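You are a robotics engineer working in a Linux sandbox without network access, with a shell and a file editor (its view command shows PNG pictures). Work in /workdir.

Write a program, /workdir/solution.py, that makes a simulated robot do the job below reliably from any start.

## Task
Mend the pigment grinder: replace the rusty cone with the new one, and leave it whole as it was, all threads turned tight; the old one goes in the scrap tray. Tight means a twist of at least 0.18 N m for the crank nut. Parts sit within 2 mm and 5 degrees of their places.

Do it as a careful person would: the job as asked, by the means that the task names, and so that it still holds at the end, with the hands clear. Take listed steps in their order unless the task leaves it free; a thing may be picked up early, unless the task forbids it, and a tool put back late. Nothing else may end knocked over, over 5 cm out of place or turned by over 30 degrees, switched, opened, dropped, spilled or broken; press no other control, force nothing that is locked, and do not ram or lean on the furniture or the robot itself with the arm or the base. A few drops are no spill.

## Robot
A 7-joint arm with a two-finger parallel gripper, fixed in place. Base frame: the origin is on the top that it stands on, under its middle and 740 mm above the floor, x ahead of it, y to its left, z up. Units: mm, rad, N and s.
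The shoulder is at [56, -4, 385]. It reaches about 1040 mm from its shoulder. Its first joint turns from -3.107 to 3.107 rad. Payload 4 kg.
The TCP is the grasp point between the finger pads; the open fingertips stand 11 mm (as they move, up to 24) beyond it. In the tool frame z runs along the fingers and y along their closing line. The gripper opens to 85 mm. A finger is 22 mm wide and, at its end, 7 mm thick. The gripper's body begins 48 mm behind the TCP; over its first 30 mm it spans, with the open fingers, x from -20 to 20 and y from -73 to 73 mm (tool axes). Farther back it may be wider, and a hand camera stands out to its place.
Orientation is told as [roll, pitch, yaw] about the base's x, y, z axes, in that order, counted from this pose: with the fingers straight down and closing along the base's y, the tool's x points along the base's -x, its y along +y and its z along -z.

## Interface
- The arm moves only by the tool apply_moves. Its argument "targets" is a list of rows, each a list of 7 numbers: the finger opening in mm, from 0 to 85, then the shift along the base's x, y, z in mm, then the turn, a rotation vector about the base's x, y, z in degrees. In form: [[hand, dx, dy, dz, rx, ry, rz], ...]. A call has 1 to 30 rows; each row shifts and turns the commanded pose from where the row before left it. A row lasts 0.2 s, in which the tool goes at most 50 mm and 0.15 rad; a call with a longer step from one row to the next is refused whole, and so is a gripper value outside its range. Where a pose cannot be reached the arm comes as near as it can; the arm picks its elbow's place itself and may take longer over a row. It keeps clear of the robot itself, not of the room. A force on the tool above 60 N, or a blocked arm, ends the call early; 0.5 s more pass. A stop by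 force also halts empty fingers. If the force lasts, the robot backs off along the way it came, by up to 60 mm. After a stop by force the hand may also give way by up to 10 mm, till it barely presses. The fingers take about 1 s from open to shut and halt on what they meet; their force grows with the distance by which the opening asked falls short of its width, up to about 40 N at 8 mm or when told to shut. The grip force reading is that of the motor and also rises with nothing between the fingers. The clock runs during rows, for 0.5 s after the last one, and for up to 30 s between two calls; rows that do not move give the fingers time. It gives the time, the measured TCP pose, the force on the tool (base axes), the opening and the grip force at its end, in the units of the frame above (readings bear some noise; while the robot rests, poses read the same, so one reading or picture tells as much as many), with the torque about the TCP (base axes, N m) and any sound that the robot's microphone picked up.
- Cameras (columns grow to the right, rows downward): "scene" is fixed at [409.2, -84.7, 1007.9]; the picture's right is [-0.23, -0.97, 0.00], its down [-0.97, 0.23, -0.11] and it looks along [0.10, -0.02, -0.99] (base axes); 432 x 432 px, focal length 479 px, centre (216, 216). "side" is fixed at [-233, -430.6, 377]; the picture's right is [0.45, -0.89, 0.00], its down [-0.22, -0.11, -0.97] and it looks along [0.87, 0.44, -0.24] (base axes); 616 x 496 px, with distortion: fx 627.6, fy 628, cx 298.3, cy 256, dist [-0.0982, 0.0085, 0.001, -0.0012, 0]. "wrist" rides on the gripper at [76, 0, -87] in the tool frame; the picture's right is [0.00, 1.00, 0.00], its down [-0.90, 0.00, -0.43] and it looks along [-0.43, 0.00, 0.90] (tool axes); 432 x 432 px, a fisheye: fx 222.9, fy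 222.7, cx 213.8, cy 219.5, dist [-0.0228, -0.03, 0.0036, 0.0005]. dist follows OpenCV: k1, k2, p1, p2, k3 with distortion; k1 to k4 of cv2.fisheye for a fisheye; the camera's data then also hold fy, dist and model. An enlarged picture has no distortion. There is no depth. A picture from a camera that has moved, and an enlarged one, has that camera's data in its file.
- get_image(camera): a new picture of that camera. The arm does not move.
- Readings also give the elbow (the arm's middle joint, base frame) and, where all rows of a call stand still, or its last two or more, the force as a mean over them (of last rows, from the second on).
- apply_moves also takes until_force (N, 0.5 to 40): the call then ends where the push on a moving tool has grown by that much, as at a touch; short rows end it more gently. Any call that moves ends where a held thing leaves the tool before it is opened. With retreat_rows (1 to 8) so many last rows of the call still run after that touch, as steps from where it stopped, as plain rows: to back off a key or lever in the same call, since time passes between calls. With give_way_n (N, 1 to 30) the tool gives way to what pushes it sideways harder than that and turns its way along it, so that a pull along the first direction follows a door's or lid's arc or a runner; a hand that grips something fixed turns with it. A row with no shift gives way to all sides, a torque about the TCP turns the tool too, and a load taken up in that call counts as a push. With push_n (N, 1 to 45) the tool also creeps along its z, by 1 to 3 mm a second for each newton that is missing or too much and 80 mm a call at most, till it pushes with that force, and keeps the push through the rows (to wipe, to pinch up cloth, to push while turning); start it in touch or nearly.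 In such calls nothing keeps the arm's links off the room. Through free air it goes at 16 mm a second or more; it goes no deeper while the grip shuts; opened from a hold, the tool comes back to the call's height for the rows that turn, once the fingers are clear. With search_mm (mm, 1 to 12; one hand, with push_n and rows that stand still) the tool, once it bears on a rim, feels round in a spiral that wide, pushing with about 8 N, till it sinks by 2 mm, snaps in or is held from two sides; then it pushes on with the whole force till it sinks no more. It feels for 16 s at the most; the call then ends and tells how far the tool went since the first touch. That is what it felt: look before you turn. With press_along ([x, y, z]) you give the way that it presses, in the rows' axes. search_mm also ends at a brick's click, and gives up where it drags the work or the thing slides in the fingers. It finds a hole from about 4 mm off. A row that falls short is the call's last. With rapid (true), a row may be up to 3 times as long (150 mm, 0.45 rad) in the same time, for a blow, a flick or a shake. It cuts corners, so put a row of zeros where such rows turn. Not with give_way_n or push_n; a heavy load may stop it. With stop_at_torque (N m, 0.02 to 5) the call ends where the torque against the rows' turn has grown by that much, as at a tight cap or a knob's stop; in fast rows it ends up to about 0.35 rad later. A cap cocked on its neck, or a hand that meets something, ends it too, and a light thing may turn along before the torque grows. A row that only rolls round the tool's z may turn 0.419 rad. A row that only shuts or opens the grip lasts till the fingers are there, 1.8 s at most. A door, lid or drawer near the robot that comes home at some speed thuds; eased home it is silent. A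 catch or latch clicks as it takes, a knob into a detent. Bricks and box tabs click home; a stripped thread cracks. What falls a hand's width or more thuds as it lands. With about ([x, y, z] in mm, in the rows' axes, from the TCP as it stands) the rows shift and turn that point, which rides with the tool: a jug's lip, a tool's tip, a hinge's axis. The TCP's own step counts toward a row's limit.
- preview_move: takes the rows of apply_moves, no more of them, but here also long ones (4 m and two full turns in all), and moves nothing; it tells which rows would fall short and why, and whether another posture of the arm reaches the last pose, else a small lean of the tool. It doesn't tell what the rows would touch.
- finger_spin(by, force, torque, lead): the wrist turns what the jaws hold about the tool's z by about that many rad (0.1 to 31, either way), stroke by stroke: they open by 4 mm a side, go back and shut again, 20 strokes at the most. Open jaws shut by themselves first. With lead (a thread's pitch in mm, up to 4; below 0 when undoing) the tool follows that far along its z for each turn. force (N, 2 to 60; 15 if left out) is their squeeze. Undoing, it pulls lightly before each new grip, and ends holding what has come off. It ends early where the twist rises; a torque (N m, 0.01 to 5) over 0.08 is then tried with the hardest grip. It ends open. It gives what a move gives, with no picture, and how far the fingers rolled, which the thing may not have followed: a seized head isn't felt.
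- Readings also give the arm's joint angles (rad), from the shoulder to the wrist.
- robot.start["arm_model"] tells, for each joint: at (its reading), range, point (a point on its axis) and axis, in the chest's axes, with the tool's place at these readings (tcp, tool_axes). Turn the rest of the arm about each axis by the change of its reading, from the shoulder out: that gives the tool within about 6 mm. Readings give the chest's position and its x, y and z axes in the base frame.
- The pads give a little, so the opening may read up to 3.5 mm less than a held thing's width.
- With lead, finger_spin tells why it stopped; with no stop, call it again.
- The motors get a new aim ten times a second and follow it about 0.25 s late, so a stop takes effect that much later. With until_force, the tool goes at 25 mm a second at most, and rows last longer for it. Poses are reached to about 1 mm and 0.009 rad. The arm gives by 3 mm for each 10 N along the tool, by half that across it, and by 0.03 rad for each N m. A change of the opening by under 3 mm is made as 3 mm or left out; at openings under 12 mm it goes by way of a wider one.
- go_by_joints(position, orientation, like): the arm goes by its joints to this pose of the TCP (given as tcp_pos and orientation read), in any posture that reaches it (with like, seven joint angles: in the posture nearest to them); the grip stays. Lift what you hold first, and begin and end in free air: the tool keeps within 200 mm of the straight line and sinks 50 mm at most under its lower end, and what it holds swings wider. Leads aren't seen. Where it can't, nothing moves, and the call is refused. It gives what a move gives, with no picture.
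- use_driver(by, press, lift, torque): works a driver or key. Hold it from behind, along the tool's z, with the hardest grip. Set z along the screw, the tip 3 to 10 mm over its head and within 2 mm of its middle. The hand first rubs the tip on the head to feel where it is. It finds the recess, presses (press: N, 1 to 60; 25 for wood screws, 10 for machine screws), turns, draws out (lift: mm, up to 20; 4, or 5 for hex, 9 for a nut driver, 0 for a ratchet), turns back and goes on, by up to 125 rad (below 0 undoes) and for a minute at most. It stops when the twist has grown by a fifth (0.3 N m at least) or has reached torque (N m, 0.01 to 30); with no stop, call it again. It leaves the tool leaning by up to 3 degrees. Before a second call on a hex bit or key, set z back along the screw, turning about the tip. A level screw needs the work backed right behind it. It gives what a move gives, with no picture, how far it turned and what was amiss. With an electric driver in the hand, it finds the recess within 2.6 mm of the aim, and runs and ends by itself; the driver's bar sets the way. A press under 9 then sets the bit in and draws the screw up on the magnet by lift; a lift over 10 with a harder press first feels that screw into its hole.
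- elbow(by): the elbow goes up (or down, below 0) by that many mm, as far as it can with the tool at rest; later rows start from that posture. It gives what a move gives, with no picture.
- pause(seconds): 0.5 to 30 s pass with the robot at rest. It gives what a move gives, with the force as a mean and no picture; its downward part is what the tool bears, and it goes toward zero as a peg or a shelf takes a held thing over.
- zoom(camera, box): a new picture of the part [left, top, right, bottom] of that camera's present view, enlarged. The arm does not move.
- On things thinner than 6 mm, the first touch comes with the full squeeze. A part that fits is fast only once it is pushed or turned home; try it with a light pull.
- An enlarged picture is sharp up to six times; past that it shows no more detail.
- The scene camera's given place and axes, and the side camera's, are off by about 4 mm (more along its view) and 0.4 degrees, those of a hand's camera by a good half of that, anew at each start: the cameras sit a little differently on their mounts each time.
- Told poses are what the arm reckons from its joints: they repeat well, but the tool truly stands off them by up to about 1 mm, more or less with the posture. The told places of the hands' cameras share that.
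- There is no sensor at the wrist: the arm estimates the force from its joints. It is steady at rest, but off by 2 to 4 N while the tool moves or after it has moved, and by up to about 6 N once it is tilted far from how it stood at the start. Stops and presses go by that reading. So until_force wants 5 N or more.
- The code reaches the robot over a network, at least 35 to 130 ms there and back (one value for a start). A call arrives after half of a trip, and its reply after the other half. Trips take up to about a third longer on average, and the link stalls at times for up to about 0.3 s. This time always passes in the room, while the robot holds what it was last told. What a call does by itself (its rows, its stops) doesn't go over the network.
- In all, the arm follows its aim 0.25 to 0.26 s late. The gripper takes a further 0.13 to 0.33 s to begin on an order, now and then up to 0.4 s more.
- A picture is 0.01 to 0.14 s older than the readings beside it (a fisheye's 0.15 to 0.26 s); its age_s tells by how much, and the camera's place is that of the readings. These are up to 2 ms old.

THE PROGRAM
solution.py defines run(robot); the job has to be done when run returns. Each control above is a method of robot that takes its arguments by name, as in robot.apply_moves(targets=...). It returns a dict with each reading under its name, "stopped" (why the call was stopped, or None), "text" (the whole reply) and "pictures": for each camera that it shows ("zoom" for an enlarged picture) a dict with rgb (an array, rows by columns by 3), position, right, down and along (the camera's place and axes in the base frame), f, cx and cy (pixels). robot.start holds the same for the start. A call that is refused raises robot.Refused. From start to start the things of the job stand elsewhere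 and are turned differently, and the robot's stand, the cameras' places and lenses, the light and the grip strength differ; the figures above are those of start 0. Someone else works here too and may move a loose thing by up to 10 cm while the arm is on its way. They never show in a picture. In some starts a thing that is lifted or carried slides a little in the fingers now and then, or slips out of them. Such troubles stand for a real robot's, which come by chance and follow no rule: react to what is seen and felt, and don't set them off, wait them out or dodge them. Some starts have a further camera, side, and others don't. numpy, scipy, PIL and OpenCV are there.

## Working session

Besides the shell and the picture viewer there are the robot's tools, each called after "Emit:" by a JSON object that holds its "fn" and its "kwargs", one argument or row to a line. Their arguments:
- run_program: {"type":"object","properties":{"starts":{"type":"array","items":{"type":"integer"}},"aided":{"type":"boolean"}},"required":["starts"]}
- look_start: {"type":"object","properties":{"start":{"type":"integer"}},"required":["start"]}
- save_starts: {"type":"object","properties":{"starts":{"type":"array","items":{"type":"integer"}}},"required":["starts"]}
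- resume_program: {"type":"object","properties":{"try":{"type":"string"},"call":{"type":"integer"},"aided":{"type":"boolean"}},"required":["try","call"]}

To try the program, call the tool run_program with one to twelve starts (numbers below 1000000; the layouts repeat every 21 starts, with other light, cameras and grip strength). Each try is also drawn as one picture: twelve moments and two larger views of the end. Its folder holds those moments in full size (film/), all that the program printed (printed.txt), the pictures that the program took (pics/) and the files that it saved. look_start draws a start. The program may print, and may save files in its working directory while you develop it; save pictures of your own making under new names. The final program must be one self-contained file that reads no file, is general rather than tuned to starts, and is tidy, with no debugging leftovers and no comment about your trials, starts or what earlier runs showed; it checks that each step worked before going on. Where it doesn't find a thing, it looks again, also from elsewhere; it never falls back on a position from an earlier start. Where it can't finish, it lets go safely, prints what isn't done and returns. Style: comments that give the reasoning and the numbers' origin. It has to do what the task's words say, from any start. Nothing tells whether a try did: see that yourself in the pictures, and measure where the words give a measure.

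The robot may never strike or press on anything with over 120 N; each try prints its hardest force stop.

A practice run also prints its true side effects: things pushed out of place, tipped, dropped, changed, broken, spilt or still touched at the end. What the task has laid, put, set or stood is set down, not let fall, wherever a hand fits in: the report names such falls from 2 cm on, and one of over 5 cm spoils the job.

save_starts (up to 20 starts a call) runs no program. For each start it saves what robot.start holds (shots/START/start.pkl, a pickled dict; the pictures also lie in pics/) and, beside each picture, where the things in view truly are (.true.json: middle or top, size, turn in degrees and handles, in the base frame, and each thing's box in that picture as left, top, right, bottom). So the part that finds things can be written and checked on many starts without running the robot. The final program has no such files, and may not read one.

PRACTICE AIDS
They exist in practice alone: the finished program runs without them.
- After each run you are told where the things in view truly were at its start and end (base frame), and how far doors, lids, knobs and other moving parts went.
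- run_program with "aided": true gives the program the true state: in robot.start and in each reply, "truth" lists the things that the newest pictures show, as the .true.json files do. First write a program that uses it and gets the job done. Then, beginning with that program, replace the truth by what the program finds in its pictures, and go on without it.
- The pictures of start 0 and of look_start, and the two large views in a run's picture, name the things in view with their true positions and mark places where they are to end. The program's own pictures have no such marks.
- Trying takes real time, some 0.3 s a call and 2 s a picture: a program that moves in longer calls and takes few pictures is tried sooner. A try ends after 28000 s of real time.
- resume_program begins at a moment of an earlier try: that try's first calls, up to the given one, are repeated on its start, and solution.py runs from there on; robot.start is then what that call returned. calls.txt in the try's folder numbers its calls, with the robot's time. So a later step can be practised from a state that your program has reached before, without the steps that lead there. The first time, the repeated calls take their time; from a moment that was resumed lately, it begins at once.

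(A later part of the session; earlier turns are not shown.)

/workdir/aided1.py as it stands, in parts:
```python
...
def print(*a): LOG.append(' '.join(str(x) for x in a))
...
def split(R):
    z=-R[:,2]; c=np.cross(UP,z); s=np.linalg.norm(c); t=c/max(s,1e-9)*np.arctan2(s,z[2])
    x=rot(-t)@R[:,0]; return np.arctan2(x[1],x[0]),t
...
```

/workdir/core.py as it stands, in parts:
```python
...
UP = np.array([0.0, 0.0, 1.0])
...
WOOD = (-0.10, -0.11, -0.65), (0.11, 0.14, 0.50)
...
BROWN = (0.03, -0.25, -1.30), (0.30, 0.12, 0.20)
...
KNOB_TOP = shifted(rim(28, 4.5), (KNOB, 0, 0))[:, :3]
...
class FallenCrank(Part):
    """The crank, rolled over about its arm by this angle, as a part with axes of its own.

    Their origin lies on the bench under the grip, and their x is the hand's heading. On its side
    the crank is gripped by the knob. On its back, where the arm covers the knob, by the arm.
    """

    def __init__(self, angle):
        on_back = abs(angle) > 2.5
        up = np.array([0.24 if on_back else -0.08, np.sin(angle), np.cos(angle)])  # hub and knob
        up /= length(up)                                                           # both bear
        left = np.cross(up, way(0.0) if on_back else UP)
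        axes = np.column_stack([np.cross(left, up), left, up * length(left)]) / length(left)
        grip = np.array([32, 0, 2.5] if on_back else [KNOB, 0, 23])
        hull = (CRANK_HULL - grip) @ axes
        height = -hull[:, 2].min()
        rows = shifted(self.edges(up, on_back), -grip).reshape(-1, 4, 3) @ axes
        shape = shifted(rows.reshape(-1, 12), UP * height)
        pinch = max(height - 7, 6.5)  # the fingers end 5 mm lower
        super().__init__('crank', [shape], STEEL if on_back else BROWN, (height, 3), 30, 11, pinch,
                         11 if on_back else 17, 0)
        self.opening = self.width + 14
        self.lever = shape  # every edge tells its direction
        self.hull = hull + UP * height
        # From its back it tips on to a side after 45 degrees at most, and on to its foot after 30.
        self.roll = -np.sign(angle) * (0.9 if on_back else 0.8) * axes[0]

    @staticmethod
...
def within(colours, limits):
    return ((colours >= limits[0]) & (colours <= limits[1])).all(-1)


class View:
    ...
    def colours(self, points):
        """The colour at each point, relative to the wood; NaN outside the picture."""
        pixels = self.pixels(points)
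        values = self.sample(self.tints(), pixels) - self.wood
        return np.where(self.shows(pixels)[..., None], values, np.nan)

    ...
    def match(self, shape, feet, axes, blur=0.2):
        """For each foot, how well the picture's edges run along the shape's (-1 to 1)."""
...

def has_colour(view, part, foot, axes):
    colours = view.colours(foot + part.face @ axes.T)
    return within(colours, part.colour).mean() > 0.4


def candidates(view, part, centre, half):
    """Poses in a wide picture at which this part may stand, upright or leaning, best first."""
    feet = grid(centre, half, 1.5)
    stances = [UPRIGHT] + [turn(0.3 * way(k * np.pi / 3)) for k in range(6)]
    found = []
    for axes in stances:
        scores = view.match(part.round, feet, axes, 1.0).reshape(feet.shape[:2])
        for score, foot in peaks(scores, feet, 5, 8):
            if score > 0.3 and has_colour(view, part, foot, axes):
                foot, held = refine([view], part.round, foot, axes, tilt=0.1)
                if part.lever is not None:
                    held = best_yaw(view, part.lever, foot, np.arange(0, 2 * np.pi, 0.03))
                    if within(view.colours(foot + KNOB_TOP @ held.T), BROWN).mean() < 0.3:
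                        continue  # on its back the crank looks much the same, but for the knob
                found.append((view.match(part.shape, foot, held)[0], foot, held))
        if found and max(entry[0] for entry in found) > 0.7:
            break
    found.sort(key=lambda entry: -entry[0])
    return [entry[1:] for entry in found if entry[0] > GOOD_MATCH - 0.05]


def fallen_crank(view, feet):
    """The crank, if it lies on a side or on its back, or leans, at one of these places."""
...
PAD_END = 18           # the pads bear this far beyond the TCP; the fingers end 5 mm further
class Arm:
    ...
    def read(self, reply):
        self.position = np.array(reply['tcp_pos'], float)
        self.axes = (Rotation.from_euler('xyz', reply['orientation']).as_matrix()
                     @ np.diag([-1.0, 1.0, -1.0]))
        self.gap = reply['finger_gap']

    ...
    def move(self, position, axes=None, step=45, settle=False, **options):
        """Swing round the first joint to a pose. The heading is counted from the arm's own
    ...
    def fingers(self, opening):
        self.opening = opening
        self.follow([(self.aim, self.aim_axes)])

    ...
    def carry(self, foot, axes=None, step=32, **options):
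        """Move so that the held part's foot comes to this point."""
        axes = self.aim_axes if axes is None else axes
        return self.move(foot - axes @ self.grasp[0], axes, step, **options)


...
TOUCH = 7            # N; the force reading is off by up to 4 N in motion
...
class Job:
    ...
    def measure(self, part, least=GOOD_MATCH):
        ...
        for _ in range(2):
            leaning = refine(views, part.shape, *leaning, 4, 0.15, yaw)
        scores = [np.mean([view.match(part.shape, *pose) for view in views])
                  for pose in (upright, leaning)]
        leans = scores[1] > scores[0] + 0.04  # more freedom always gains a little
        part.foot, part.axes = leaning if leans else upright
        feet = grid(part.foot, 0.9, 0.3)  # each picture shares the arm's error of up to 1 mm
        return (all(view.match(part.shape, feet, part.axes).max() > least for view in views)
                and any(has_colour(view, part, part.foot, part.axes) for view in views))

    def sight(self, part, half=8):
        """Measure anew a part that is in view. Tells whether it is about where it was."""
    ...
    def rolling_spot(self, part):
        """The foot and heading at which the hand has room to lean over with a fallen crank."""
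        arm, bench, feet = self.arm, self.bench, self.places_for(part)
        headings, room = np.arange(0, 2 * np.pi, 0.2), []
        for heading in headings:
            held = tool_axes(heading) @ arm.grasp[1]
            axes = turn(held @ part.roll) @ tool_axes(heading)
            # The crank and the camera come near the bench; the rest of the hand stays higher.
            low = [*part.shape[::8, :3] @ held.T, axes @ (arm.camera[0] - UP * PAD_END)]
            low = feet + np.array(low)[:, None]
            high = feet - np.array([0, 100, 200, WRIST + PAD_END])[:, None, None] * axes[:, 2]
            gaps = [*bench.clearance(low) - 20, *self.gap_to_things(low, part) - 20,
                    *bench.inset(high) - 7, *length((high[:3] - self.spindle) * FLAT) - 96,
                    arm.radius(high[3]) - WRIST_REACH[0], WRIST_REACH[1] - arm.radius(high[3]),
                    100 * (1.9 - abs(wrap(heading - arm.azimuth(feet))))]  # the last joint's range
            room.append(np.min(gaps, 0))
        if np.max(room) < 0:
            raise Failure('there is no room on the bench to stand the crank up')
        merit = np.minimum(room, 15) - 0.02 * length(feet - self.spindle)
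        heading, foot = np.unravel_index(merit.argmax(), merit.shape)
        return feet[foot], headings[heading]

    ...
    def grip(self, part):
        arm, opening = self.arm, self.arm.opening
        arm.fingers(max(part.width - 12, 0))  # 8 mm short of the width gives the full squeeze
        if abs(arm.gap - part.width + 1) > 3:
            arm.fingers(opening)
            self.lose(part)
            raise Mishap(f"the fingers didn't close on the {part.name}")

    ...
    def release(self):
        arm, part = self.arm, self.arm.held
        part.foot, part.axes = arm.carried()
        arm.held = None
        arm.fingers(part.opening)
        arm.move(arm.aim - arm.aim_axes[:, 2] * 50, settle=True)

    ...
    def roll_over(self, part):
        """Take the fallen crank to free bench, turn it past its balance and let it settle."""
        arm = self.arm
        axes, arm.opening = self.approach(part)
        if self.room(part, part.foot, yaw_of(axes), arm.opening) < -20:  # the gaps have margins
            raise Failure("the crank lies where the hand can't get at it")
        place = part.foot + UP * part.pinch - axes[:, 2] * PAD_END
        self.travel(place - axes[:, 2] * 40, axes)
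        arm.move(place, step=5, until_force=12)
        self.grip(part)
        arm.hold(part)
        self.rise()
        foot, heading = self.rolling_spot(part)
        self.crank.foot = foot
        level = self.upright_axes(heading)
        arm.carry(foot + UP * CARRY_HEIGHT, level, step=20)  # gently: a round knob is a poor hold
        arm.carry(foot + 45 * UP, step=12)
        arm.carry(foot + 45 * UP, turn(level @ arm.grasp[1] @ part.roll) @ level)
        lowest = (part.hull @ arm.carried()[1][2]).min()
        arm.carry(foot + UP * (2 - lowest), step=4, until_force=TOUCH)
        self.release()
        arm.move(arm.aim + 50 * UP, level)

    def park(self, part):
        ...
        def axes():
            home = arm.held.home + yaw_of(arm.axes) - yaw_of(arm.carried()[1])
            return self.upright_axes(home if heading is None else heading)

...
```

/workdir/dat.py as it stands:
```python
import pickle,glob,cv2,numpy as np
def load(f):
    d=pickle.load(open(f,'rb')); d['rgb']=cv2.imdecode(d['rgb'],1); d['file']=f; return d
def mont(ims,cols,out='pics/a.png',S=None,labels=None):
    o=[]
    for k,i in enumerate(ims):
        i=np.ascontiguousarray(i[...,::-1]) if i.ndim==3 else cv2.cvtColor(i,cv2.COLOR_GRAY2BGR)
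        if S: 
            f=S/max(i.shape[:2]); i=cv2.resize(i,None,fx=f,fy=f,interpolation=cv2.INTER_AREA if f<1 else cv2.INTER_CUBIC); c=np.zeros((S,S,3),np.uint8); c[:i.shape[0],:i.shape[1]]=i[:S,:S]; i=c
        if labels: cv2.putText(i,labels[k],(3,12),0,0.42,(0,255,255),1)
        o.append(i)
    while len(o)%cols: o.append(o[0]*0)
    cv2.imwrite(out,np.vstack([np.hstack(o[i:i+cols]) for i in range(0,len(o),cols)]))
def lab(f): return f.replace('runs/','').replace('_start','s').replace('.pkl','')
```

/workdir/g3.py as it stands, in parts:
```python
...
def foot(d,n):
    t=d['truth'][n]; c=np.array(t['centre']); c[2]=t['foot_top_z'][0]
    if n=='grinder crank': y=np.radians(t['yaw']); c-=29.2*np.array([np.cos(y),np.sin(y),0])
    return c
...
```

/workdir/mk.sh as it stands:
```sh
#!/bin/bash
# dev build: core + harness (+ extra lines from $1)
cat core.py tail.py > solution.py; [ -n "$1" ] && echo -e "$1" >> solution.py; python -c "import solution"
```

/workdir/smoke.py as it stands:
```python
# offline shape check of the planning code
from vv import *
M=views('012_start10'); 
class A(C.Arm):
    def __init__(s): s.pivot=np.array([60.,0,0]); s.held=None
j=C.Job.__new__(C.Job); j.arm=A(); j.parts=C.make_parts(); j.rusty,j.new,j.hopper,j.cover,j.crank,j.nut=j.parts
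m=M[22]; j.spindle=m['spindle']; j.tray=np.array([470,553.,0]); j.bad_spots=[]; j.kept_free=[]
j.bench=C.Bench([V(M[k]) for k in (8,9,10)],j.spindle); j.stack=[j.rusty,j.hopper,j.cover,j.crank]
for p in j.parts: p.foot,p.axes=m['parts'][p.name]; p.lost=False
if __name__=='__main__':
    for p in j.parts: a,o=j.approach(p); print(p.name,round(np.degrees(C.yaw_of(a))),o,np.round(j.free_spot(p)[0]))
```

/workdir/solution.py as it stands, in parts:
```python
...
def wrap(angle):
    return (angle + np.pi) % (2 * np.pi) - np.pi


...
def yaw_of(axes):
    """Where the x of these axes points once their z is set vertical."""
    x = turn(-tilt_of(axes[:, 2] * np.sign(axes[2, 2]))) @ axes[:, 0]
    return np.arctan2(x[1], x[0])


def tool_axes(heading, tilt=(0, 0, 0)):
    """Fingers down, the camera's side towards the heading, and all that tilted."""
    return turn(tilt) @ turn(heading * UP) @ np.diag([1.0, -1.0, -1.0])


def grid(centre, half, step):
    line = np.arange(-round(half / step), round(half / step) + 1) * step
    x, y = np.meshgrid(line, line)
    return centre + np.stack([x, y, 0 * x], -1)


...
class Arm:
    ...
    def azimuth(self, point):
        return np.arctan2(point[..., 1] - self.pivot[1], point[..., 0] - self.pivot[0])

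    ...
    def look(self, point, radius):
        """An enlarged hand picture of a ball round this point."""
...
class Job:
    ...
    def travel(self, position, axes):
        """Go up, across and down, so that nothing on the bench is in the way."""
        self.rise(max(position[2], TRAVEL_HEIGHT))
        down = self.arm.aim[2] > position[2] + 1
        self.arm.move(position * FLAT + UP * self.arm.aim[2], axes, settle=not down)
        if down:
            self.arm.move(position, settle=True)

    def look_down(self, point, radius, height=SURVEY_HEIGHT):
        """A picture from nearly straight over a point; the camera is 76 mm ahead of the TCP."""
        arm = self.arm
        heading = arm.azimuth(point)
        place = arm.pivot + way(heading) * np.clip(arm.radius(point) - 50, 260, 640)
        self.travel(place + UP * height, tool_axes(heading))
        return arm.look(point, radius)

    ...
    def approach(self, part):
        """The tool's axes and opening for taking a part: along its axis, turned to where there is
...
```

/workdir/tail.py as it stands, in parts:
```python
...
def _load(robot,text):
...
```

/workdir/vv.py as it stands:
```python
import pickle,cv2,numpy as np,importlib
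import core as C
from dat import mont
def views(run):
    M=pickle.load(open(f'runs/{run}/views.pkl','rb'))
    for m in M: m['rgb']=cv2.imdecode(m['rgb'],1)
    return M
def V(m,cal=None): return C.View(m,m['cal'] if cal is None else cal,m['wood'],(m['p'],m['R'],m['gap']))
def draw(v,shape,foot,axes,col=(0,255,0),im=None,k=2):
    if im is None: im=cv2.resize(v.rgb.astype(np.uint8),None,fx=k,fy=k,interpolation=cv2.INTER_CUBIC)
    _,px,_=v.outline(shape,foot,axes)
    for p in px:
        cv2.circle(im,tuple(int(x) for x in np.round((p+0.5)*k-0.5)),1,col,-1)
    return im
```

```bash
cd /workdir && cat > q15.py <<'EOF'
from vv import *
k=np.load('knob.npy'); f=(C.within(k,C.BROWN)&~C.within(k,C.WOOD)).mean(1); print('upright, share of knob colour: percentiles',np.percentile(f,[0,1,5,10,50]).round(2), np.sort(f)[:12].round(2))
f=C.within(k,C.BROWN).mean(1); print(np.sort(f)[:12].round(2))
for run,ks,kk in (('035_start0',(8,9),10),('036_start13',(10,11),12)):
    M=views(run); foot,axes=M[kk]['parts']['crank']
    for i in ks:
        c=V(M[i]).colours(foot+C.KNOB_TOP@axes.T); print(run,M[i]['tag'],C.within(c,C.BROWN).mean().round(2),(C.within(c,C.BROWN)&~C.within(c,C.WOOD)).mean().round(2))
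EOF
python q15.py
```

```text
upright, share of knob colour: percentiles [0.75 0.77 0.81 0.83 0.94] [0.75 0.75 0.77 0.77 0.79 0.79 0.79 0.79 0.79 0.79 0.81 0.81]
[0.81 0.83 0.83 0.83 0.83 0.85 0.85 0.85 0.85 0.85 0.85 0.85]
035_start0 measure.find 0.02 0.0
035_start0 measure.find 0.0 0.0
036_start13 measure.find 0.52 0.0
036_start13 measure.find 0.27 0.0
```

```bash
cd /workdir && python - <<'EOF'
s=open('core.py').read()
s=s.replace('''def has_colour(view, part, foot, axes):
    colours = view.colours(foot + part.face @ axes.T)
    return within(colours, part.colour).mean() > 0.4
''','''def has_colour(view, part, foot, axes):
    colours = view.colours(foot + part.face @ axes.T)
    return within(colours, part.colour).mean() > 0.4


def lacks_knob(view, part, foot, axes):
    """On its back the crank looks much the same, but for the knob."""
    colours = view.colours(foot + KNOB_TOP @ axes.T)
    return part.lever is not None and (within(colours, BROWN) & ~within(colours, WOOD)).mean() < 0.3
''')
s=s.replace('''                    if within(view.colours(foot + KNOB_TOP @ held.T), BROWN).mean() < 0.3:
                        continue  # on its back the crank looks much the same, but for the knob
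                found.append((view.match(part.shape, foot, held)[0], foot, held))
''','''                if not lacks_knob(view, part, foot, held):
                    found.append((view.match(part.shape, foot, held)[0], foot, held))
''')
s=s.replace('''                and any(has_colour(view, part, part.foot, part.axes) for view in views))
''','''                and any(has_colour(view, part, part.foot, part.axes) for view in views)
                and not all(lacks_knob(view, part, part.foot, part.axes) for view in views))
''')
s=s.replace('''        # From its back it tips on to a side after 45 degrees at most, and on to its foot after 30.
        self.roll = -np.sign(angle) * (0.9 if on_back else 0.8) * axes[0]
''','''        # Rolled by 0.8 rad from its side, its weight takes it on to its foot. From its back it
        # would roll on to a leaning finger, so it is pushed over: by the fingers' play and 20 mm.
        self.roll = -np.sign(angle) * axes[0] * (0 if on_back else 0.8)
        self.push = 27 if on_back else 0
''')
s=s.replace('''        arm.carry(foot + UP * (2 - lowest), step=4, until_force=TOUCH)
        self.release()
        arm.move(arm.aim + 50 * UP, level)
''','''        arm.carry(foot + UP * (1 - lowest), step=4, until_force=TOUCH)
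        arm.held = None
        arm.fingers(part.opening)
        arm.move(arm.aim + arm.aim_axes[:, 1] * part.push, step=4, until_force=12)
        arm.move(arm.aim - arm.aim_axes[:, 2] * 50)
        arm.move(arm.aim + 50 * UP, level)
''')
s=s.replace('''            # The crank and the camera come near the bench; the rest of the hand stays higher.
            low = [*part.shape[::8, :3] @ held.T, axes @ (arm.camera[0] - UP * PAD_END)]
''','''            # The crank, the camera and the fingers come near the bench; the rest stays higher.
            low = [*part.shape[::8, :3] @ held.T, axes @ (arm.camera[0] - UP * PAD_END),
                   axes[:, 1] * (part.push + 10)]
''')
s=s.replace("On its side\n    the crank is gripped by the knob. On its back, where the arm covers the knob, by the arm.","On its side\n    the crank is gripped by the knob; on its back, where the arm covers the knob, by the arm.")
open('core.py','w').write(s)
EOF
python mkback.py 017_start0 23 && python -c "import solution"
```

```text
['survey.attempt', 'survey.attempt', 'survey.attempt'] _run.run ['rusty cone', 'hopper', 'cover']
```

Emit:
{"fn": "resume_program", "kwargs": {
  "try": "017_start0",
  "call": 124,
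  "aided": true
}}

```text
start 0: the program ran to its end; ended at 380 s after 81 calls; force stops 0; side effects: none; picture: runs/037_start0/film.png
truly, at the start (base frame, mm): pigment grinder middle [435.0, -20.0, 65.0], turned -11.0 degrees; new cone middle [213.0, -12.0, 25.0], turned -17.0 degrees; grinder hopper middle [435.0, -20.0, 68.0], turned -11.0 degrees; hopper cover middle [435.0, -20.0, 95.0], turned -11.0 degrees; grinder crank middle [464.0, -25.0, 121.0], turned -11.0 degrees; crank nut middle [435.0, -20.0, 128.0], turned -11.0 degrees; scrap top [736.0, -11.0, 4.0], turned 7.0 degrees; letter r block middle [200.0, -132.0, 12.0], turned -14.0 degrees
truly, at the end (base frame, mm): pigment grinder middle [435.0, -19.0, 65.0], turned -11.0 degrees; new cone middle [213.0, -12.0, 25.0], turned -17.0 degrees; grinder hopper middle [435.0, -19.0, 68.0], turned -11.0 degrees; hopper cover middle [435.0, -19.0, 95.0], turned -11.0 degrees; grinder crank middle [579.0, -78.0, 15.0], turned -9.0 degrees; crank nut middle [321.0, -96.0, 9.0], turned -16.0 degrees; scrap top [736.0, -11.0, 4.0], turned 7.0 degrees; scrap tray middle [736.0, -11.0, 13.0], turned 7.0 degrees; grinder leaflet middle [450.0, 181.0, 133.0], turned -1.0 degrees; spares board middle [213.0, -12.0, 9.0], turned -17.0 degrees; letter r block middle [200.0, -132.0, 12.0], turned -14.0 degrees; watercolour tin middle [570.0, -50.0, -323.0], turned 0.0 degrees; thumb nut middle [769.0, -57.0, -314.0], turned 0.0 degrees
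roll(t167/d116) roll(t84/d136) roll(t84/d188) parked t0/d155
mishaps: [' MOVED grinder crank (482.00 -123.00 8.00) -156.00 -> (489.0', ' Mishap the crank had fallen over', ' Mishap the crank slipped out of the fingers', ' MOVED grinder crank (619.00 -66.00 30.00) -129.00 -> (620.0', ' MOVED grinder crank (620.00 -56.00 11.00) -130.00 -> (622.0', ' MOVED grinder crank (544.00 -107.00 18.00) -89.00 -> (529.0']
```

```bash
cd /workdir && cp core_v5.py solution.py; grep -v " sight crank\|> park\|> find\|> seek" runs/037_start0/log.txt | cut -c1-170 | head -34
```

```text
  220    measure crank False v2 0.07 [441.0 -16.8 111.2] R(0.0,0.0,y-169.8) err[-139.2 -3.3 118.2] ttilt 167 tyaw 175.0
  226    fallen  v3 0.97 ([551.6 -12.1 0.0] [-0.0 -0.0 -0.0] 14.21)
  234    fallen  v4 0.99 ([551.9 -11.9 0.0] [-0.0 -0.0 -0.0] 14.21)
  234    > roll_over crank
  241     .c16 8 until_f=12 (552.10 -12.10 32.40) F (1.70 -0.10 1.80) tz 0.19 gap 24.50 
  242     hold crank [-0.3 -0.2 32.3] gap 11.90
  245     rolling_spot ([483.1 -122.1 0.0] 0.40) 39.02 x.k -1.00 [-0.0 -0.0 -0.0]
  253     .c22 11 until_f=7 (483.60 -122.40 32.50) F (0.40 2.00 1.30) tz 0.11 gap 11.90 
  257     !! MOVED grinder crank (482.00 -123.00 8.00) -156.00 -> (489.00 -145.00 11.00) -156.00 84
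  257     .c24 7 until_f=12 (494.30 -147.00 32.70) F (-0.80 1.20 1.00) tz 0.20 gap 24.80 
  259    !! Mishap the crank had fallen over
  263    fallen  v5 0.73 ([456.2 -149.9 0.0] [-0.0 -0.8 0.1] 6.50)
  274    fallen  v6 0.71 ([457.7 -149.8 0.0] [-0.0 -0.8 0.1] 6.50)
  274    > roll_over crank
  285     .c34 8 until_f=12 (458.20 -150.20 24.00) F (-1.60 0.00 3.00) tz 0.24 gap 24.80 
  287     hold crank [-0.5 0.5 24.3] gap 17.70
  289     rolling_spot ([549.1 9.9 0.0] 5.40) -51.75 x.k -1.00 [-0.0 -0.8 0.1]
  292     .c37 10  (550.10 9.20 172.80) F (0.20 -1.70 1.20) tz 0.07 gap 5.40 heard: thud | stopped in row 10: the held thing left the tool
  292     !! Mishap the crank slipped out of the fingers
  293   !! MOVED grinder crank (619.00 -66.00 30.00) -129.00 -> (620.00 -56.00 11.00) -130.00 84
  296    fallen  v7 0.75 ([609.3 -84.2 0.0] [0.0 -0.8 -0.1] 6.50)
  311    fallen  v8 0.68 ([609.2 -84.5 0.0] [0.0 -0.8 -0.1] 6.50)
  311    > roll_over crank
  321     .c45 8 until_f=12 (609.20 -83.60 24.00) F (-0.90 0.40 2.40) tz 0.21 gap 31.60 
  323     !! MOVED grinder crank (620.00 -56.00 11.00) -130.00 -> (622.00 -53.00 11.00) -129.00 84
  323     hold crank [0.6 0.4 24.2] gap 17.70
  325     rolling_spot ([555.1 -140.1 0.0] 0.00) 15.80 x.k 1.00 [0.0 -0.8 -0.1]
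  334     .c51 8 until_f=7 (539.20 -138.50 33.90) F (-2.20 1.00 7.10) tz 0.16 gap 17.70 
  336     !! MOVED grinder crank (544.00 -107.00 18.00) -89.00 -> (529.00 -107.00 15.00) -93.00 0
  337     .c53 1 until_f=12 (539.20 -138.50 34.00) F (-2.50 0.80 1.40) tz 0.17 gap 31.30 
  340    !! Mishap the crank had fallen over
  350   measure crank True v11 0.81 [531.1 -78.1 -0.2] R(0.0,0.0,y-92.1) err[0.5 -0.3 -0.2] ttilt 0 tyaw -93.0
  360  .c67 8 until_f=12 (530.60 -77.30 57.30) F (1.10 1.50 2.00) tz 0.14 gap 45.90 
  363  .c69 9 until_f=12 (530.80 -77.60 22.60) F (-0.50 1.40 2.80) tz 0.15 gap 45.90 
```

```bash
cd /workdir && sed -n '148,162p' runs/037_start0/calls.txt | cut -c1-120; python mkback.py 017_start0 23 && cat >> solution.py <<'EOF'

def _run(robot):
    j=_load(robot,STATE); a=j.arm; a.opening=25; a.aim,a.aim_axes=a.position,a.axes
    view=j.look_down(np.array([480.,-148,0]),70); p=fallen_crank(view,grid(np.array([457.,-150,0]),14,1.).reshape(-1,3))
    def rel(tag):
        t=_T['grinder crank']; print(tag,np.round(a.axes.T@(np.array(t['centre'])-a.position),1),'yaw',round(np.degrees(wrap(np.radians(t['yaw'])-yaw_of(a.axes)))),'tilt',t['tilt'],t['foot_top_z'][1]-t['foot_top_z'][0],'gap',a.gap,'|',end=' ')
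    axes,a.opening=j.approach(p); place=p.foot+UP*p.pinch-axes[:,2]*PAD_END
    j.travel(place-axes[:,2]*40,axes); a.move(place,step=5,until_force=12); rel('down'); a.look(p.foot+9*UP,40)
    j.grip(p); rel('grip'); a.look(p.foot+9*UP,40)
    a.move(a.aim+35*UP,step=25); rel('up')
    for k in range(3): a.read(robot.pause(seconds=3)); a.look(a.position-16*UP,70); rel('wait')
    h=yaw_of(a.aim_axes); s=-np.sign(wrap(h-a.azimuth(a.aim)))
    a.move(a.aim+100*UP,step=25); rel('up')
    for k in (1,0,1,0): a.move(a.aim,tool_axes(h+s*k*1.5)); a.look(a.position-16*UP,70); rel('turn')
EOF
python -c "import solution"
```

```text
148 256.9 s apply_moves
149 257.9 s apply_moves
150 258.9 s apply_moves
151 260.6 s apply_moves
152 262.6 s apply_moves
153 262.8 s zoom
154 274.4 s apply_moves
155 274.5 s zoom
156 280.3 s apply_moves
157 282.8 s apply_moves
158 285.0 s apply_moves
159 286.7 s apply_moves
160 288.7 s apply_moves
161 291.7 s apply_moves
162 293.2 s apply_moves
['survey.attempt', 'survey.attempt', 'survey.attempt'] _run.run ['rusty cone', 'hopper', 'cover']
```

Emit:
{"fn": "resume_program", "kwargs": {
  "try": "037_start0",
  "call": 150,
  "aided": true
}}

```text
start 0: the program ran to its end; ended at 302 s after 25 calls; force stops 0; side effects: hm crank is still touched; picture: runs/038_start0/film.png
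truly, at the start (base frame, mm): pigment grinder middle [435.0, -20.0, 65.0], turned -11.0 degrees; new cone middle [213.0, -12.0, 25.0], turned -17.0 degrees; grinder hopper middle [435.0, -20.0, 68.0], turned -11.0 degrees; hopper cover middle [435.0, -20.0, 95.0], turned -11.0 degrees; grinder crank middle [464.0, -25.0, 121.0], turned -11.0 degrees; crank nut middle [435.0, -20.0, 128.0], turned -11.0 degrees; scrap top [736.0, -11.0, 4.0], turned 7.0 degrees; letter r block middle [200.0, -132.0, 12.0], turned -14.0 degrees
truly, at the end (base frame, mm): pigment grinder middle [435.0, -19.0, 65.0], turned -11.0 degrees; new cone middle [213.0, -12.0, 25.0], turned -17.0 degrees; grinder hopper middle [435.0, -19.0, 68.0], turned -11.0 degrees; hopper cover middle [435.0, -19.0, 95.0], turned -11.0 degrees; grinder crank middle [485.0, -121.0, 145.0], turned -131.0 degrees; crank nut middle [321.0, -96.0, 9.0], turned -16.0 degrees; scrap top [736.0, -11.0, 4.0], turned 7.0 degrees; letter r block middle [200.0, -132.0, 12.0], turned -14.0 degrees; spares board middle [213.0, -12.0, 9.0], turned -17.0 degrees; grinder leaflet middle [450.0, 181.0, 133.0], turned -1.0 degrees; scrap tray middle [736.0, -11.0, 13.0], turned 7.0 degrees
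down [ 9.5 31.9 12.7] yaw 90 tilt 84 32.0 gap 30.9 | grip [ 9.  31.3 13.3] yaw 90 tilt 84 32.0 gap 17.7 | up [ 9.5 31.5 13.9] yaw 90 tilt 84 32.0 gap 17.7 | wait [ 9.5 31.1 13.6] yaw 90 tilt 84 32.0 gap 17.7 | wait [10.1 31.9 13.6] yaw 90 tilt 84 32.0 gap 17.7 | wait [10.1 31.9 13.6] yaw 90 tilt 84 32.0 gap 17.7 | up [ 9.5 31.5 13.8] yaw 90 tilt 84 32.0 gap 17.7 | turn [ 9.8 31.2 14.2] yaw 90 tilt 83 33.0 gap 17.7 | turn [ 9.6 31.3 14.2] yaw 89 tilt 83 32.0 gap 17.7 | turn [10.1 32.  14. ] yaw 89 tilt 83 33.0 gap 17.7 | turn [ 9.5 31.4 13.4] yaw 89 tilt 83 33.0 gap 17.7 | mishaps: [' MOVED grinder crank (485.00 -122.00 11.00) -130.00 -> (485.', ' MOVED grinder crank (485.00 -121.00 45.00) -130.00 -> (485.', ' MOVED grinder crank (485.00 -121.00 146.00) -130.00 -> (503', ' MOVED grinder crank (503.00 -162.00 145.00) 144.00 -> (485.', ' MOVED grinder crank (485.00 -121.00 145.00) -131.00 -> (504', ' MOVED grinder crank (504.00 -162.00 145.00) 143.00 -> (485.']
```

```bash
cd /workdir && cp core_v5.py solution.py; cat runs/038_start0/printed.txt | tr '|' '\n'; python - <<'EOF'
from vv import *
M=views('038_start0'); mont([m['rgb'] for m in M[1:9]],4,'pics/a.png',S=400)
EOF
```

```text
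down [ 9.5 31.9 12.7] yaw 90 tilt 84 32.0 gap 30.9 
 grip [ 9.  31.3 13.3] yaw 90 tilt 84 32.0 gap 17.7 
 up [ 9.5 31.5 13.9] yaw 90 tilt 84 32.0 gap 17.7 
 wait [ 9.5 31.1 13.6] yaw 90 tilt 84 32.0 gap 17.7 
 wait [10.1 31.9 13.6] yaw 90 tilt 84 32.0 gap 17.7 
 wait [10.1 31.9 13.6] yaw 90 tilt 84 32.0 gap 17.7 
 up [ 9.5 31.5 13.8] yaw 90 tilt 84 32.0 gap 17.7 
 turn [ 9.8 31.2 14.2] yaw 90 tilt 83 33.0 gap 17.7 
 turn [ 9.6 31.3 14.2] yaw 89 tilt 83 32.0 gap 17.7 
 turn [10.1 32.  14. ] yaw 89 tilt 83 33.0 gap 17.7 
 turn [ 9.5 31.4 13.4] yaw 89 tilt 83 33.0 gap 17.7 
 mishaps: [' MOVED grinder crank (485.00 -122.00 11.00) -130.00 -> (485.', ' MOVED grinder crank (485.00 -121.00 45.00) -130.00 -> (485.', ' MOVED grinder crank (485.00 -121.00 146.00) -130.00 -> (503', ' MOVED grinder crank (503.00 -162.00 145.00) 144.00 -> (485.', ' MOVED grinder crank (485.00 -121.00 145.00) -131.00 -> (504', ' MOVED grinder crank (504.00 -162.00 145.00) 143.00 -> (485.']
```

View /workdir/pics/a.png

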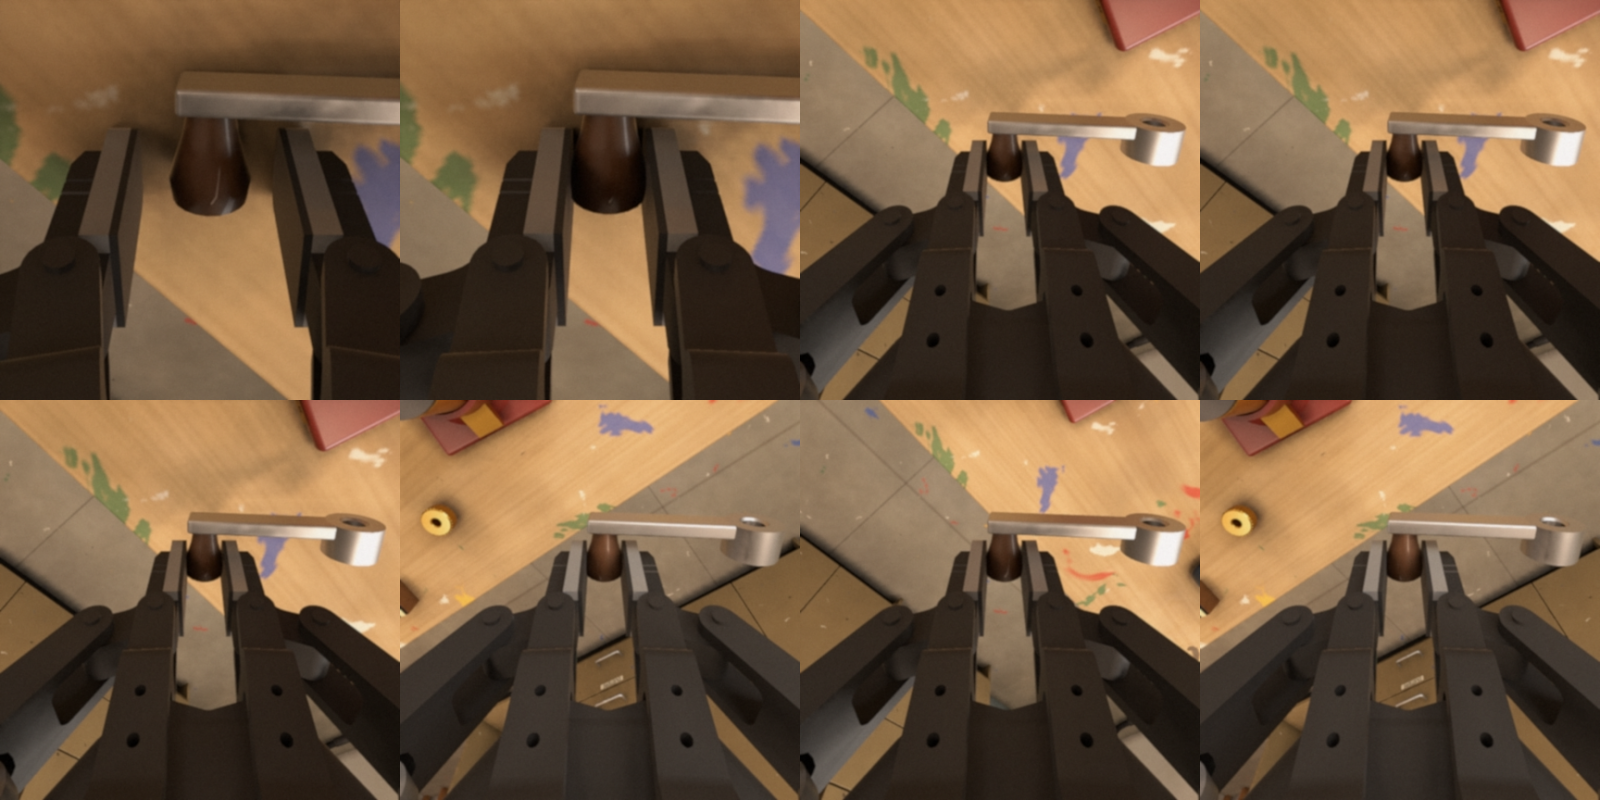

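```bash
cd /workdir && python - <<'EOF'
import re,glob
for f in sorted(glob.glob('runs/02[1-6]_*/log.txt')):
    t=open(f).read(); L=[l for l in t.split('\n') if ' tighten ' in l]
    if not L: continue
    def nums(l): return [float(x) for x in re.findall(r'-?\d+\.\d+',l.split('tighten')[1])]
    a,b=nums(L[0]),nums(L[-1]); home=re.search(r'crank angle (\S+)',t).group(1)
    s=[l for l in t.split('\n') if 'sight crank' in l][-1]; y=re.search(r'y(-?[\d.]+)\).*tyaw (\S+)',s)
    if len(a)>=10: print(f[5:16],'first',a[-2],'home',home,'seen/true after fit',y.groups(),'at 1st tighten',a[4],'end',b[4],'grinder',a[-1],b[6])
EOF
ls runs | grep 027 | tr '\n' ' '
```

```text
021_start24 first 47.0 home 47.59 seen/true after fit ('48.5', '49.0') at 1st tighten 49.0 end 49.0 grinder 47.0 47.0
021_start26 first 33.0 home 32.80 seen/true after fit ('34.4', '34.0') at 1st tighten 34.0 end 34.0 grinder 33.0 33.0
021_start27 first 4.0 home 3.69 seen/true after fit ('5.3', '5.0') at 1st tighten 5.0 end 5.0 grinder 4.0 4.0
021_start28 first -20.0 home -20.78 seen/true after fit ('-20.5', '-21.0') at 1st tighten -21.0 end -21.0 grinder -20.0 -20.0
021_start29 first 91.0 home 90.99 seen/true after fit ('91.9', '91.0') at 1st tighten 91.0 end 91.0 grinder 91.0 91.0
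021_start32 first -7.0 home -6.50 seen/true after fit ('-6.6', '-6.0') at 1st tighten -6.0 end -6.0 grinder -7.0 -7.0
021_start33 first 135.0 home 134.44 seen/true after fit ('135.5', '136.0') at 1st tighten 135.0 end 135.0 grinder 135.0 135.0
021_start34 first 113.0 home 113.05 seen/true after fit ('111.9', '113.0') at 1st tighten 116.0 end 116.0 grinder 113.0 115.0
021_start37 first 74.0 home 74.08 seen/true after fit ('75.0', '75.0') at 1st tighten 75.0 end 75.0 grinder 74.0 74.0
021_start38 first 29.0 home 29.66 seen/true after fit ('30.2', '29.0') at 1st tighten 29.0 end 29.0 grinder 29.0 29.0
021_start39 first 47.0 home 46.38 seen/true after fit ('47.7', '48.0') at 1st tighten 48.0 end 48.0 grinder 47.0 47.0
021_start40 first 117.0 home 117.27 seen/true after fit ('117.3', '118.0') at 1st tighten 117.0 end 117.0 grinder 117.0 117.0
022_start42 first -11.0 home -11.28 seen/true after fit ('-12.3', '-12.0') at 1st tighten -13.0 end -13.0 grinder -11.0 -11.0
022_start46 first 20.0 home 19.80 seen/true after fit ('20.7', '20.0') at 1st tighten 20.0 end 20.0 grinder 20.0 20.0
022_start48 first 4.0 home 3.35 seen/true after fit ('4.8', '4.0') at 1st tighten 4.0 end 4.0 grinder 4.0 4.0
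022_start51 first 50.0 home 50.22 seen/true after fit ('49.9', '50.0') at 1st tighten 49.0 end 49.0 grinder 50.0 50.0
022_start52 first 81.0 home 81.55 seen/true after fit ('81.3', '81.0') at 1st tighten 81.0 end 81.0 grinder 81.0 81.0
022_start54 first 135.0 home 133.90 seen/true after fit ('134.4', '134.0') at 1st tighten 133.0 end 133.0 grinder 135.0 135.0
022_start55 first 113.0 home 112.92 seen/true after fit ('112.6', '112.0') at 1st tighten 113.0 end 113.0 grinder 113.0 113.0
022_start56 first 26.0 home 26.34 seen/true after fit ('25.8', '26.0') at 1st tighten 26.0 end 26.0 grinder 26.0 26.0
022_start57 first -4.0 home -4.59 seen/true after fit ('-5.3', '-5.0') at 1st tighten -6.0 end -6.0 grinder -4.0 -4.0
022_start60 first 47.0 home 46.14 seen/true after fit ('47.6', '47.0') at 1st tighten 48.0 end 48.0 grinder 47.0 47.0
022_start61 first 117.0 home 116.51 seen/true after fit ('117.1', '117.0') at 1st tighten 117.0 end 117.0 grinder 117.0 117.0
027_start20 027_start63 027_start64 027_start65 027_start66 027_start67 027_start68 027_start69 027_start70 027_start71 027_start72 027_start73 
```

```bash
cd /workdir && sed -i 's/merit = np.minimum(room, 15) - 0.02/merit = np.minimum(room, 25) - 0.02/' core.py && awk 'length>100{print FILENAME": "FNR}' core.py; python smoke.py && ./mk.sh
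```

```text
rusty cone 54 46 [433. 414.   0.]
new cone 32 46 [433. 414.   0.]
hopper 54 80 [445. 396.   0.]
cover 54 46 [445. 396.   0.]
crank 90 46 [445. 384.   0.]
nut 57 37 [433. 414.   0.]
```

Emit:
{"fn": "run_program", "kwargs": {
  "starts": [20,69,43],
  "aided": true
}}

```text
start 20: the program ran to its end; ended at 618 s after 371 calls; force stops 0; side effects: none; picture: runs/039_start20/film.png
truly, at the start (base frame, mm): pigment grinder middle [344.0, -92.0, 65.0], turned 64.0 degrees; new cone middle [197.0, -54.0, 25.0], turned -122.0 degrees; grinder hopper middle [344.0, -92.0, 68.0], turned 64.0 degrees; hopper cover middle [344.0, -92.0, 95.0], turned 64.0 degrees; grinder crank middle [357.0, -65.0, 121.0], turned 64.0 degrees; crank nut middle [344.0, -92.0, 128.0], turned 64.0 degrees; scrap top [619.0, -56.0, 4.0], turned -15.0 degrees; scrap tray middle [619.0, -56.0, 13.0], turned -15.0 degrees; grinder leaflet middle [360.0, 132.0, 133.0], turned 0.0 degrees
truly, at the end (base frame, mm): pigment grinder middle [344.0, -92.0, 65.0], turned 64.0 degrees; new cone middle [344.0, -92.0, 63.0], turned -119.0 degrees; grinder hopper middle [345.0, -92.0, 68.0], turned 63.0 degrees; hopper cover middle [344.0, -92.0, 95.0], turned 63.0 degrees; grinder crank middle [357.0, -66.0, 121.0], turned 64.0 degrees; crank nut middle [344.0, -92.0, 128.0], turned 170.0 degrees; rusty cone middle [619.0, -57.0, 21.0], turned 76.0 degrees; scrap top [619.0, -56.0, 4.0], turned -15.0 degrees; grinder leaflet middle [360.0, 132.0, 133.0], turned 0.0 degrees; spares board middle [160.0, -30.0, 9.0], turned 0.0 degrees; letter r block middle [100.0, -182.0, 12.0], turned -14.0 degrees; scrap tray middle [619.0, -56.0, 13.0], turned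 -15.0 degrees
truly, parts that move: white flat box right side turns from 90 (shut) to 0 (open) degrees: 0 at the start, 0 to 0 on the way, 0 at the end; white flat box right back ear turns from 90 (shut) to 0 (open) degrees: 0 at the start, 0 to 0 on the way, 0 at the end; white flat box right front ear turns from 90 (shut) to 0 (open) degrees: -0 at the start, -0 to -0 on the way, -0 at the end; white flat box right lid wing turns from 90 (shut) to 0 (open) degrees: 0 at the start, 0 to 0 on the way, 0 at the end; watercolour tin lid turns from 0 (shut) to 112 (open) degrees: 112 at the start, 112 to 112 on the way, 112 at the end
mishaps: []

start 69: the program ran to its end; ended at 688 s after 298 calls; force stops 0; side effects: none; picture: runs/039_start69/film.png
truly, at the start (base frame, mm): pigment grinder middle [307.0, 250.0, 65.0], turned 4.0 degrees; new cone middle [189.0, 158.0, 23.0], turned -55.0 degrees; grinder hopper middle [307.0, 250.0, 68.0], turned 4.0 degrees; hopper cover middle [307.0, 250.0, 95.0], turned 4.0 degrees; grinder crank middle [336.0, 252.0, 121.0], turned 4.0 degrees; crank nut middle [307.0, 250.0, 128.0], turned 4.0 degrees; scrap top [428.0, 419.0, 4.0], turned 48.0 degrees; grinder leaflet middle [167.0, 427.0, 133.0], turned 44.0 degrees; etching paper middle [-113.0, 481.0, 110.0], its own corners [[7.0, 495.0, 110.0], [-99.0, 601.0, 110.0], [-233.0, 467.0, 110.0], [-127.0, 361.0, 110.0]], 100% lying open; scrap tray middle [428.0, 419.0, 13.0], turned 48.0 degrees; spares board middle [128.0, 153.0, 9.0], turned 59.0 degrees
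truly, at the end (base frame, mm): pigment grinder middle [307.0, 250.0, 65.0], turned 4.0 degrees; new cone middle [306.0, 250.0, 63.0], turned -61.0 degrees; grinder hopper middle [519.0, 466.0, 28.0], turned 59.0 degrees; hopper cover middle [312.0, 112.0, 11.0], turned -17.0 degrees; grinder crank middle [457.0, 271.0, 15.0], turned 33.0 degrees; crank nut middle [420.0, 566.0, 9.0], turned 36.0 degrees; rusty cone middle [428.0, 419.0, 21.0], turned 7.0 degrees; scrap top [428.0, 419.0, 4.0], turned 48.0 degrees; etching paper middle [-113.0, 481.0, 110.0], its own corners [[7.0, 495.0, 110.0], [-99.0, 601.0, 110.0], [-233.0, 467.0, 110.0], [-127.0, 361.0, 110.0]], 100% lying open; grinder leaflet middle [167.0, 427.0, 133.0], turned 44.0 degrees; spares board middle [128.0, 153.0, 9.0], turned 59.0 degrees; proof book middle [-339.0, 283.0, 120.0], turned 143.0 degrees
Stopped: the hopper is nowhere to be seen standing. Not done: fit the hopper; fit the cover; fit the crank; screw on the nut and tighten it.
mishaps: [' Mishap the hopper slipped out of the fingers', ' Failure the hopper is nowhere to be seen standing']

start 43: the program ran to its end; ended at 599 s after 371 calls; force stops 0; side effects: none; picture: runs/039_start43/film.png
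truly, at the start (base frame, mm): pigment grinder middle [459.0, -146.0, 65.0], turned 31.0 degrees; new cone middle [226.0, -43.0, 25.0], turned 154.0 degrees; grinder hopper middle [459.0, -146.0, 68.0], turned 31.0 degrees; hopper cover middle [459.0, -146.0, 95.0], turned 31.0 degrees; grinder crank middle [484.0, -131.0, 121.0], turned 31.0 degrees; crank nut middle [459.0, -146.0, 128.0], turned 31.0 degrees; scrap top [666.0, -54.0, 4.0], turned 8.0 degrees; letter r block middle [150.0, -182.0, 12.0], turned -14.0 degrees
truly, at the end (base frame, mm): pigment grinder middle [460.0, -146.0, 65.0], turned 31.0 degrees; new cone middle [459.0, -146.0, 63.0], turned 138.0 degrees; grinder hopper middle [460.0, -146.0, 68.0], turned 31.0 degrees; hopper cover middle [460.0, -146.0, 95.0], turned 32.0 degrees; grinder crank middle [484.0, -130.0, 121.0], turned 32.0 degrees; crank nut middle [460.0, -146.0, 128.0], turned 140.0 degrees; rusty cone middle [666.0, -55.0, 21.0], turned 46.0 degrees; scrap top [666.0, -54.0, 4.0], turned 8.0 degrees; grinder leaflet middle [423.0, 132.0, 133.0], turned 0.0 degrees; scrap tray middle [666.0, -54.0, 13.0], turned 8.0 degrees; letter r block middle [150.0, -182.0, 12.0], turned -14.0 degrees; spares board middle [184.0, -34.0, 9.0], turned 12.0 degrees
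truly, parts that move: white flat box right back ear turns from 90 (shut) to 0 (open) degrees: 0 at the start, 0 to 0 on the way, 0 at the end; white flat box right lid wing turns from 90 (shut) to 0 (open) degrees: 0 at the start, 0 to 0 on the way, 0 at the end; white flat box right side turns from 90 (shut) to 0 (open) degrees: 0 at the start, 0 to 0 on the way, 0 at the end; watercolour tin lid turns from 0 (shut) to 112 (open) degrees: 112 at the start, 112 to 112 on the way, 112 at the end
mishaps: []
```

```bash
cd /workdir && cp core_v5.py solution.py; grep "sight crank\|tighten\|END\|calibrate\|sight_held crank\|sight_base" runs/039_start20/log.txt | cut -c1-200; for s in 69 43; do echo; grep '!!\|fallen \|roll\|END' runs/039_start$s/log.txt | cut -c1-170 | head -24; done
```

```text
   27  calibrate (64.00 64.00 64.00) [0.2 -0.6 7.5] [0.2 -0.6 0.1] [344.0 -92.6 0.0] err[0.0 -0.6 -0.0]
   33  sight_base R(0.0,0.0,y63.6) 64.00
  191  sight crank True v19 0.64 [344.4 -92.7 106.0] R(0.0,0.0,y63.4) err[0.3 -1.4 3.0] ttilt 3 tyaw 64.0
  194  sight crank True v20 0.57 [344.1 -92.7 106.0] R(0.0,0.0,y63.3) err[-0.0 -1.4 3.0] ttilt 3 tyaw 64.0
  197  sight crank True v21 0.55 [344.0 -92.4 106.0] R(0.0,0.0,y64.6) err[-0.2 -1.0 3.0] ttilt 3 tyaw 64.0
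  198  sight crank True v22 0.56 [344.0 -92.3 106.0] R(0.0,0.0,y64.9) err[-0.1 -1.0 3.0] ttilt 3 tyaw 64.0
  207  sight_held crank v23 0.62 grasp [-0.6 0.3 24.6] R(0.7,0.4,y6.5) err[-0.7 -0.3 3.2] ttilt 3 tyaw 6.0
  214  sight crank True v24 0.87 [662.6 75.8 0.0] R(0.0,0.0,y6.3) err[-0.2 -1.1 0.0] ttilt 0 tyaw 6.0
  414  sight crank True v75 0.87 [662.5 75.8 0.0] R(0.0,0.0,y6.3) err[-0.4 -1.2 0.0] ttilt 0 tyaw 6.0
  416  sight crank True v76 0.87 [662.5 75.7 0.0] R(0.0,0.0,y6.4) err[-0.4 -1.2 0.0] ttilt 0 tyaw 6.0
  419  sight crank True v77 0.87 [662.1 75.9 0.0] R(0.0,0.0,y6.7) err[-0.8 -1.1 0.0] ttilt 0 tyaw 6.0
  421  sight crank True v78 0.82 [662.6 73.8 0.0] R(0.0,0.0,y8.1) err[-1.4 -1.1 0.0] ttilt 0 tyaw 8.0
  428  sight_held crank v80 0.63 grasp [0.2 -0.2 25.4] R(0.7,-0.0,y65.0) err[-0.1 -0.8 0.6] ttilt 0 tyaw 64.0
  438  sight crank True v81 0.68 [344.0 -92.0 106.0] R(0.0,0.0,y64.7) err[-0.2 -0.7 3.0] ttilt 3 tyaw 64.0
  581  tighten (2.13 True) ((120.00 178.00) (106.00 64.00) (0.00 64.00)) (64.00 64.00 64.00)
  594  tighten (0.02 True) ((120.00 175.00) (106.00 64.00) (0.00 64.00)) (64.00 64.00 64.00)
  607  tighten (0.04 True) ((120.00 170.00) (106.00 64.00) (0.00 64.00)) (64.00 64.00 64.00)
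  617 END cpu 35.78 tray [618.8 -57.8 0.0] crank angle 64.64 {'pigment grinder': ([344.0, -92.0, 65.0], 64.0, 0), 'grinder crank': ([357.0, -66.0, 121.0], 64.0, 0)}

  348  !! Mishap the hopper slipped out of the fingers
  688   !! Failure the hopper is nowhere to be seen standing
  688 END cpu 298.59 tray [427.6 420.2 0.0] crank angle 4.79 {'pigment grinder': ([307.0, 250.0, 65.0], 4.0, 0), 'grinder crank': ([457.0, 271.0, 15.0], 33.0, 0)}

  561  .c361 0 by=6.283185307179586 force=30 torque=0.3 lead=1.25 (459.30 -145.80 147.50) F (-0.80 0.00 0.00) tz 0.27 gap 41.20 fingers rolled: 1.972 | strokes: 4 | stopp
  574  .c362 0 by=6.283185307179586 force=30 torque=0.3 lead=1.25 (459.40 -145.80 147.40) F (-1.20 -0.70 0.10) tz 0.19 gap 41.20 fingers rolled: 0.017 | strokes: 2 | stop
  587  .c363 0 by=6.283185307179586 force=30 torque=0.3 lead=1.25 (459.50 -146.00 147.20) F (-1.20 0.00 0.10) tz 0.22 gap 41.20 fingers rolled: 0.017 | strokes: 2 | stopp
  598 END cpu 37.56 tray [665.5 -54.5 0.0] crank angle 31.44 {'pigment grinder': ([460.0, -146.0, 65.0], 31.0, 0), 'grinder crank': ([484.0, -130.0, 121.0], 32.0, 0)}
```

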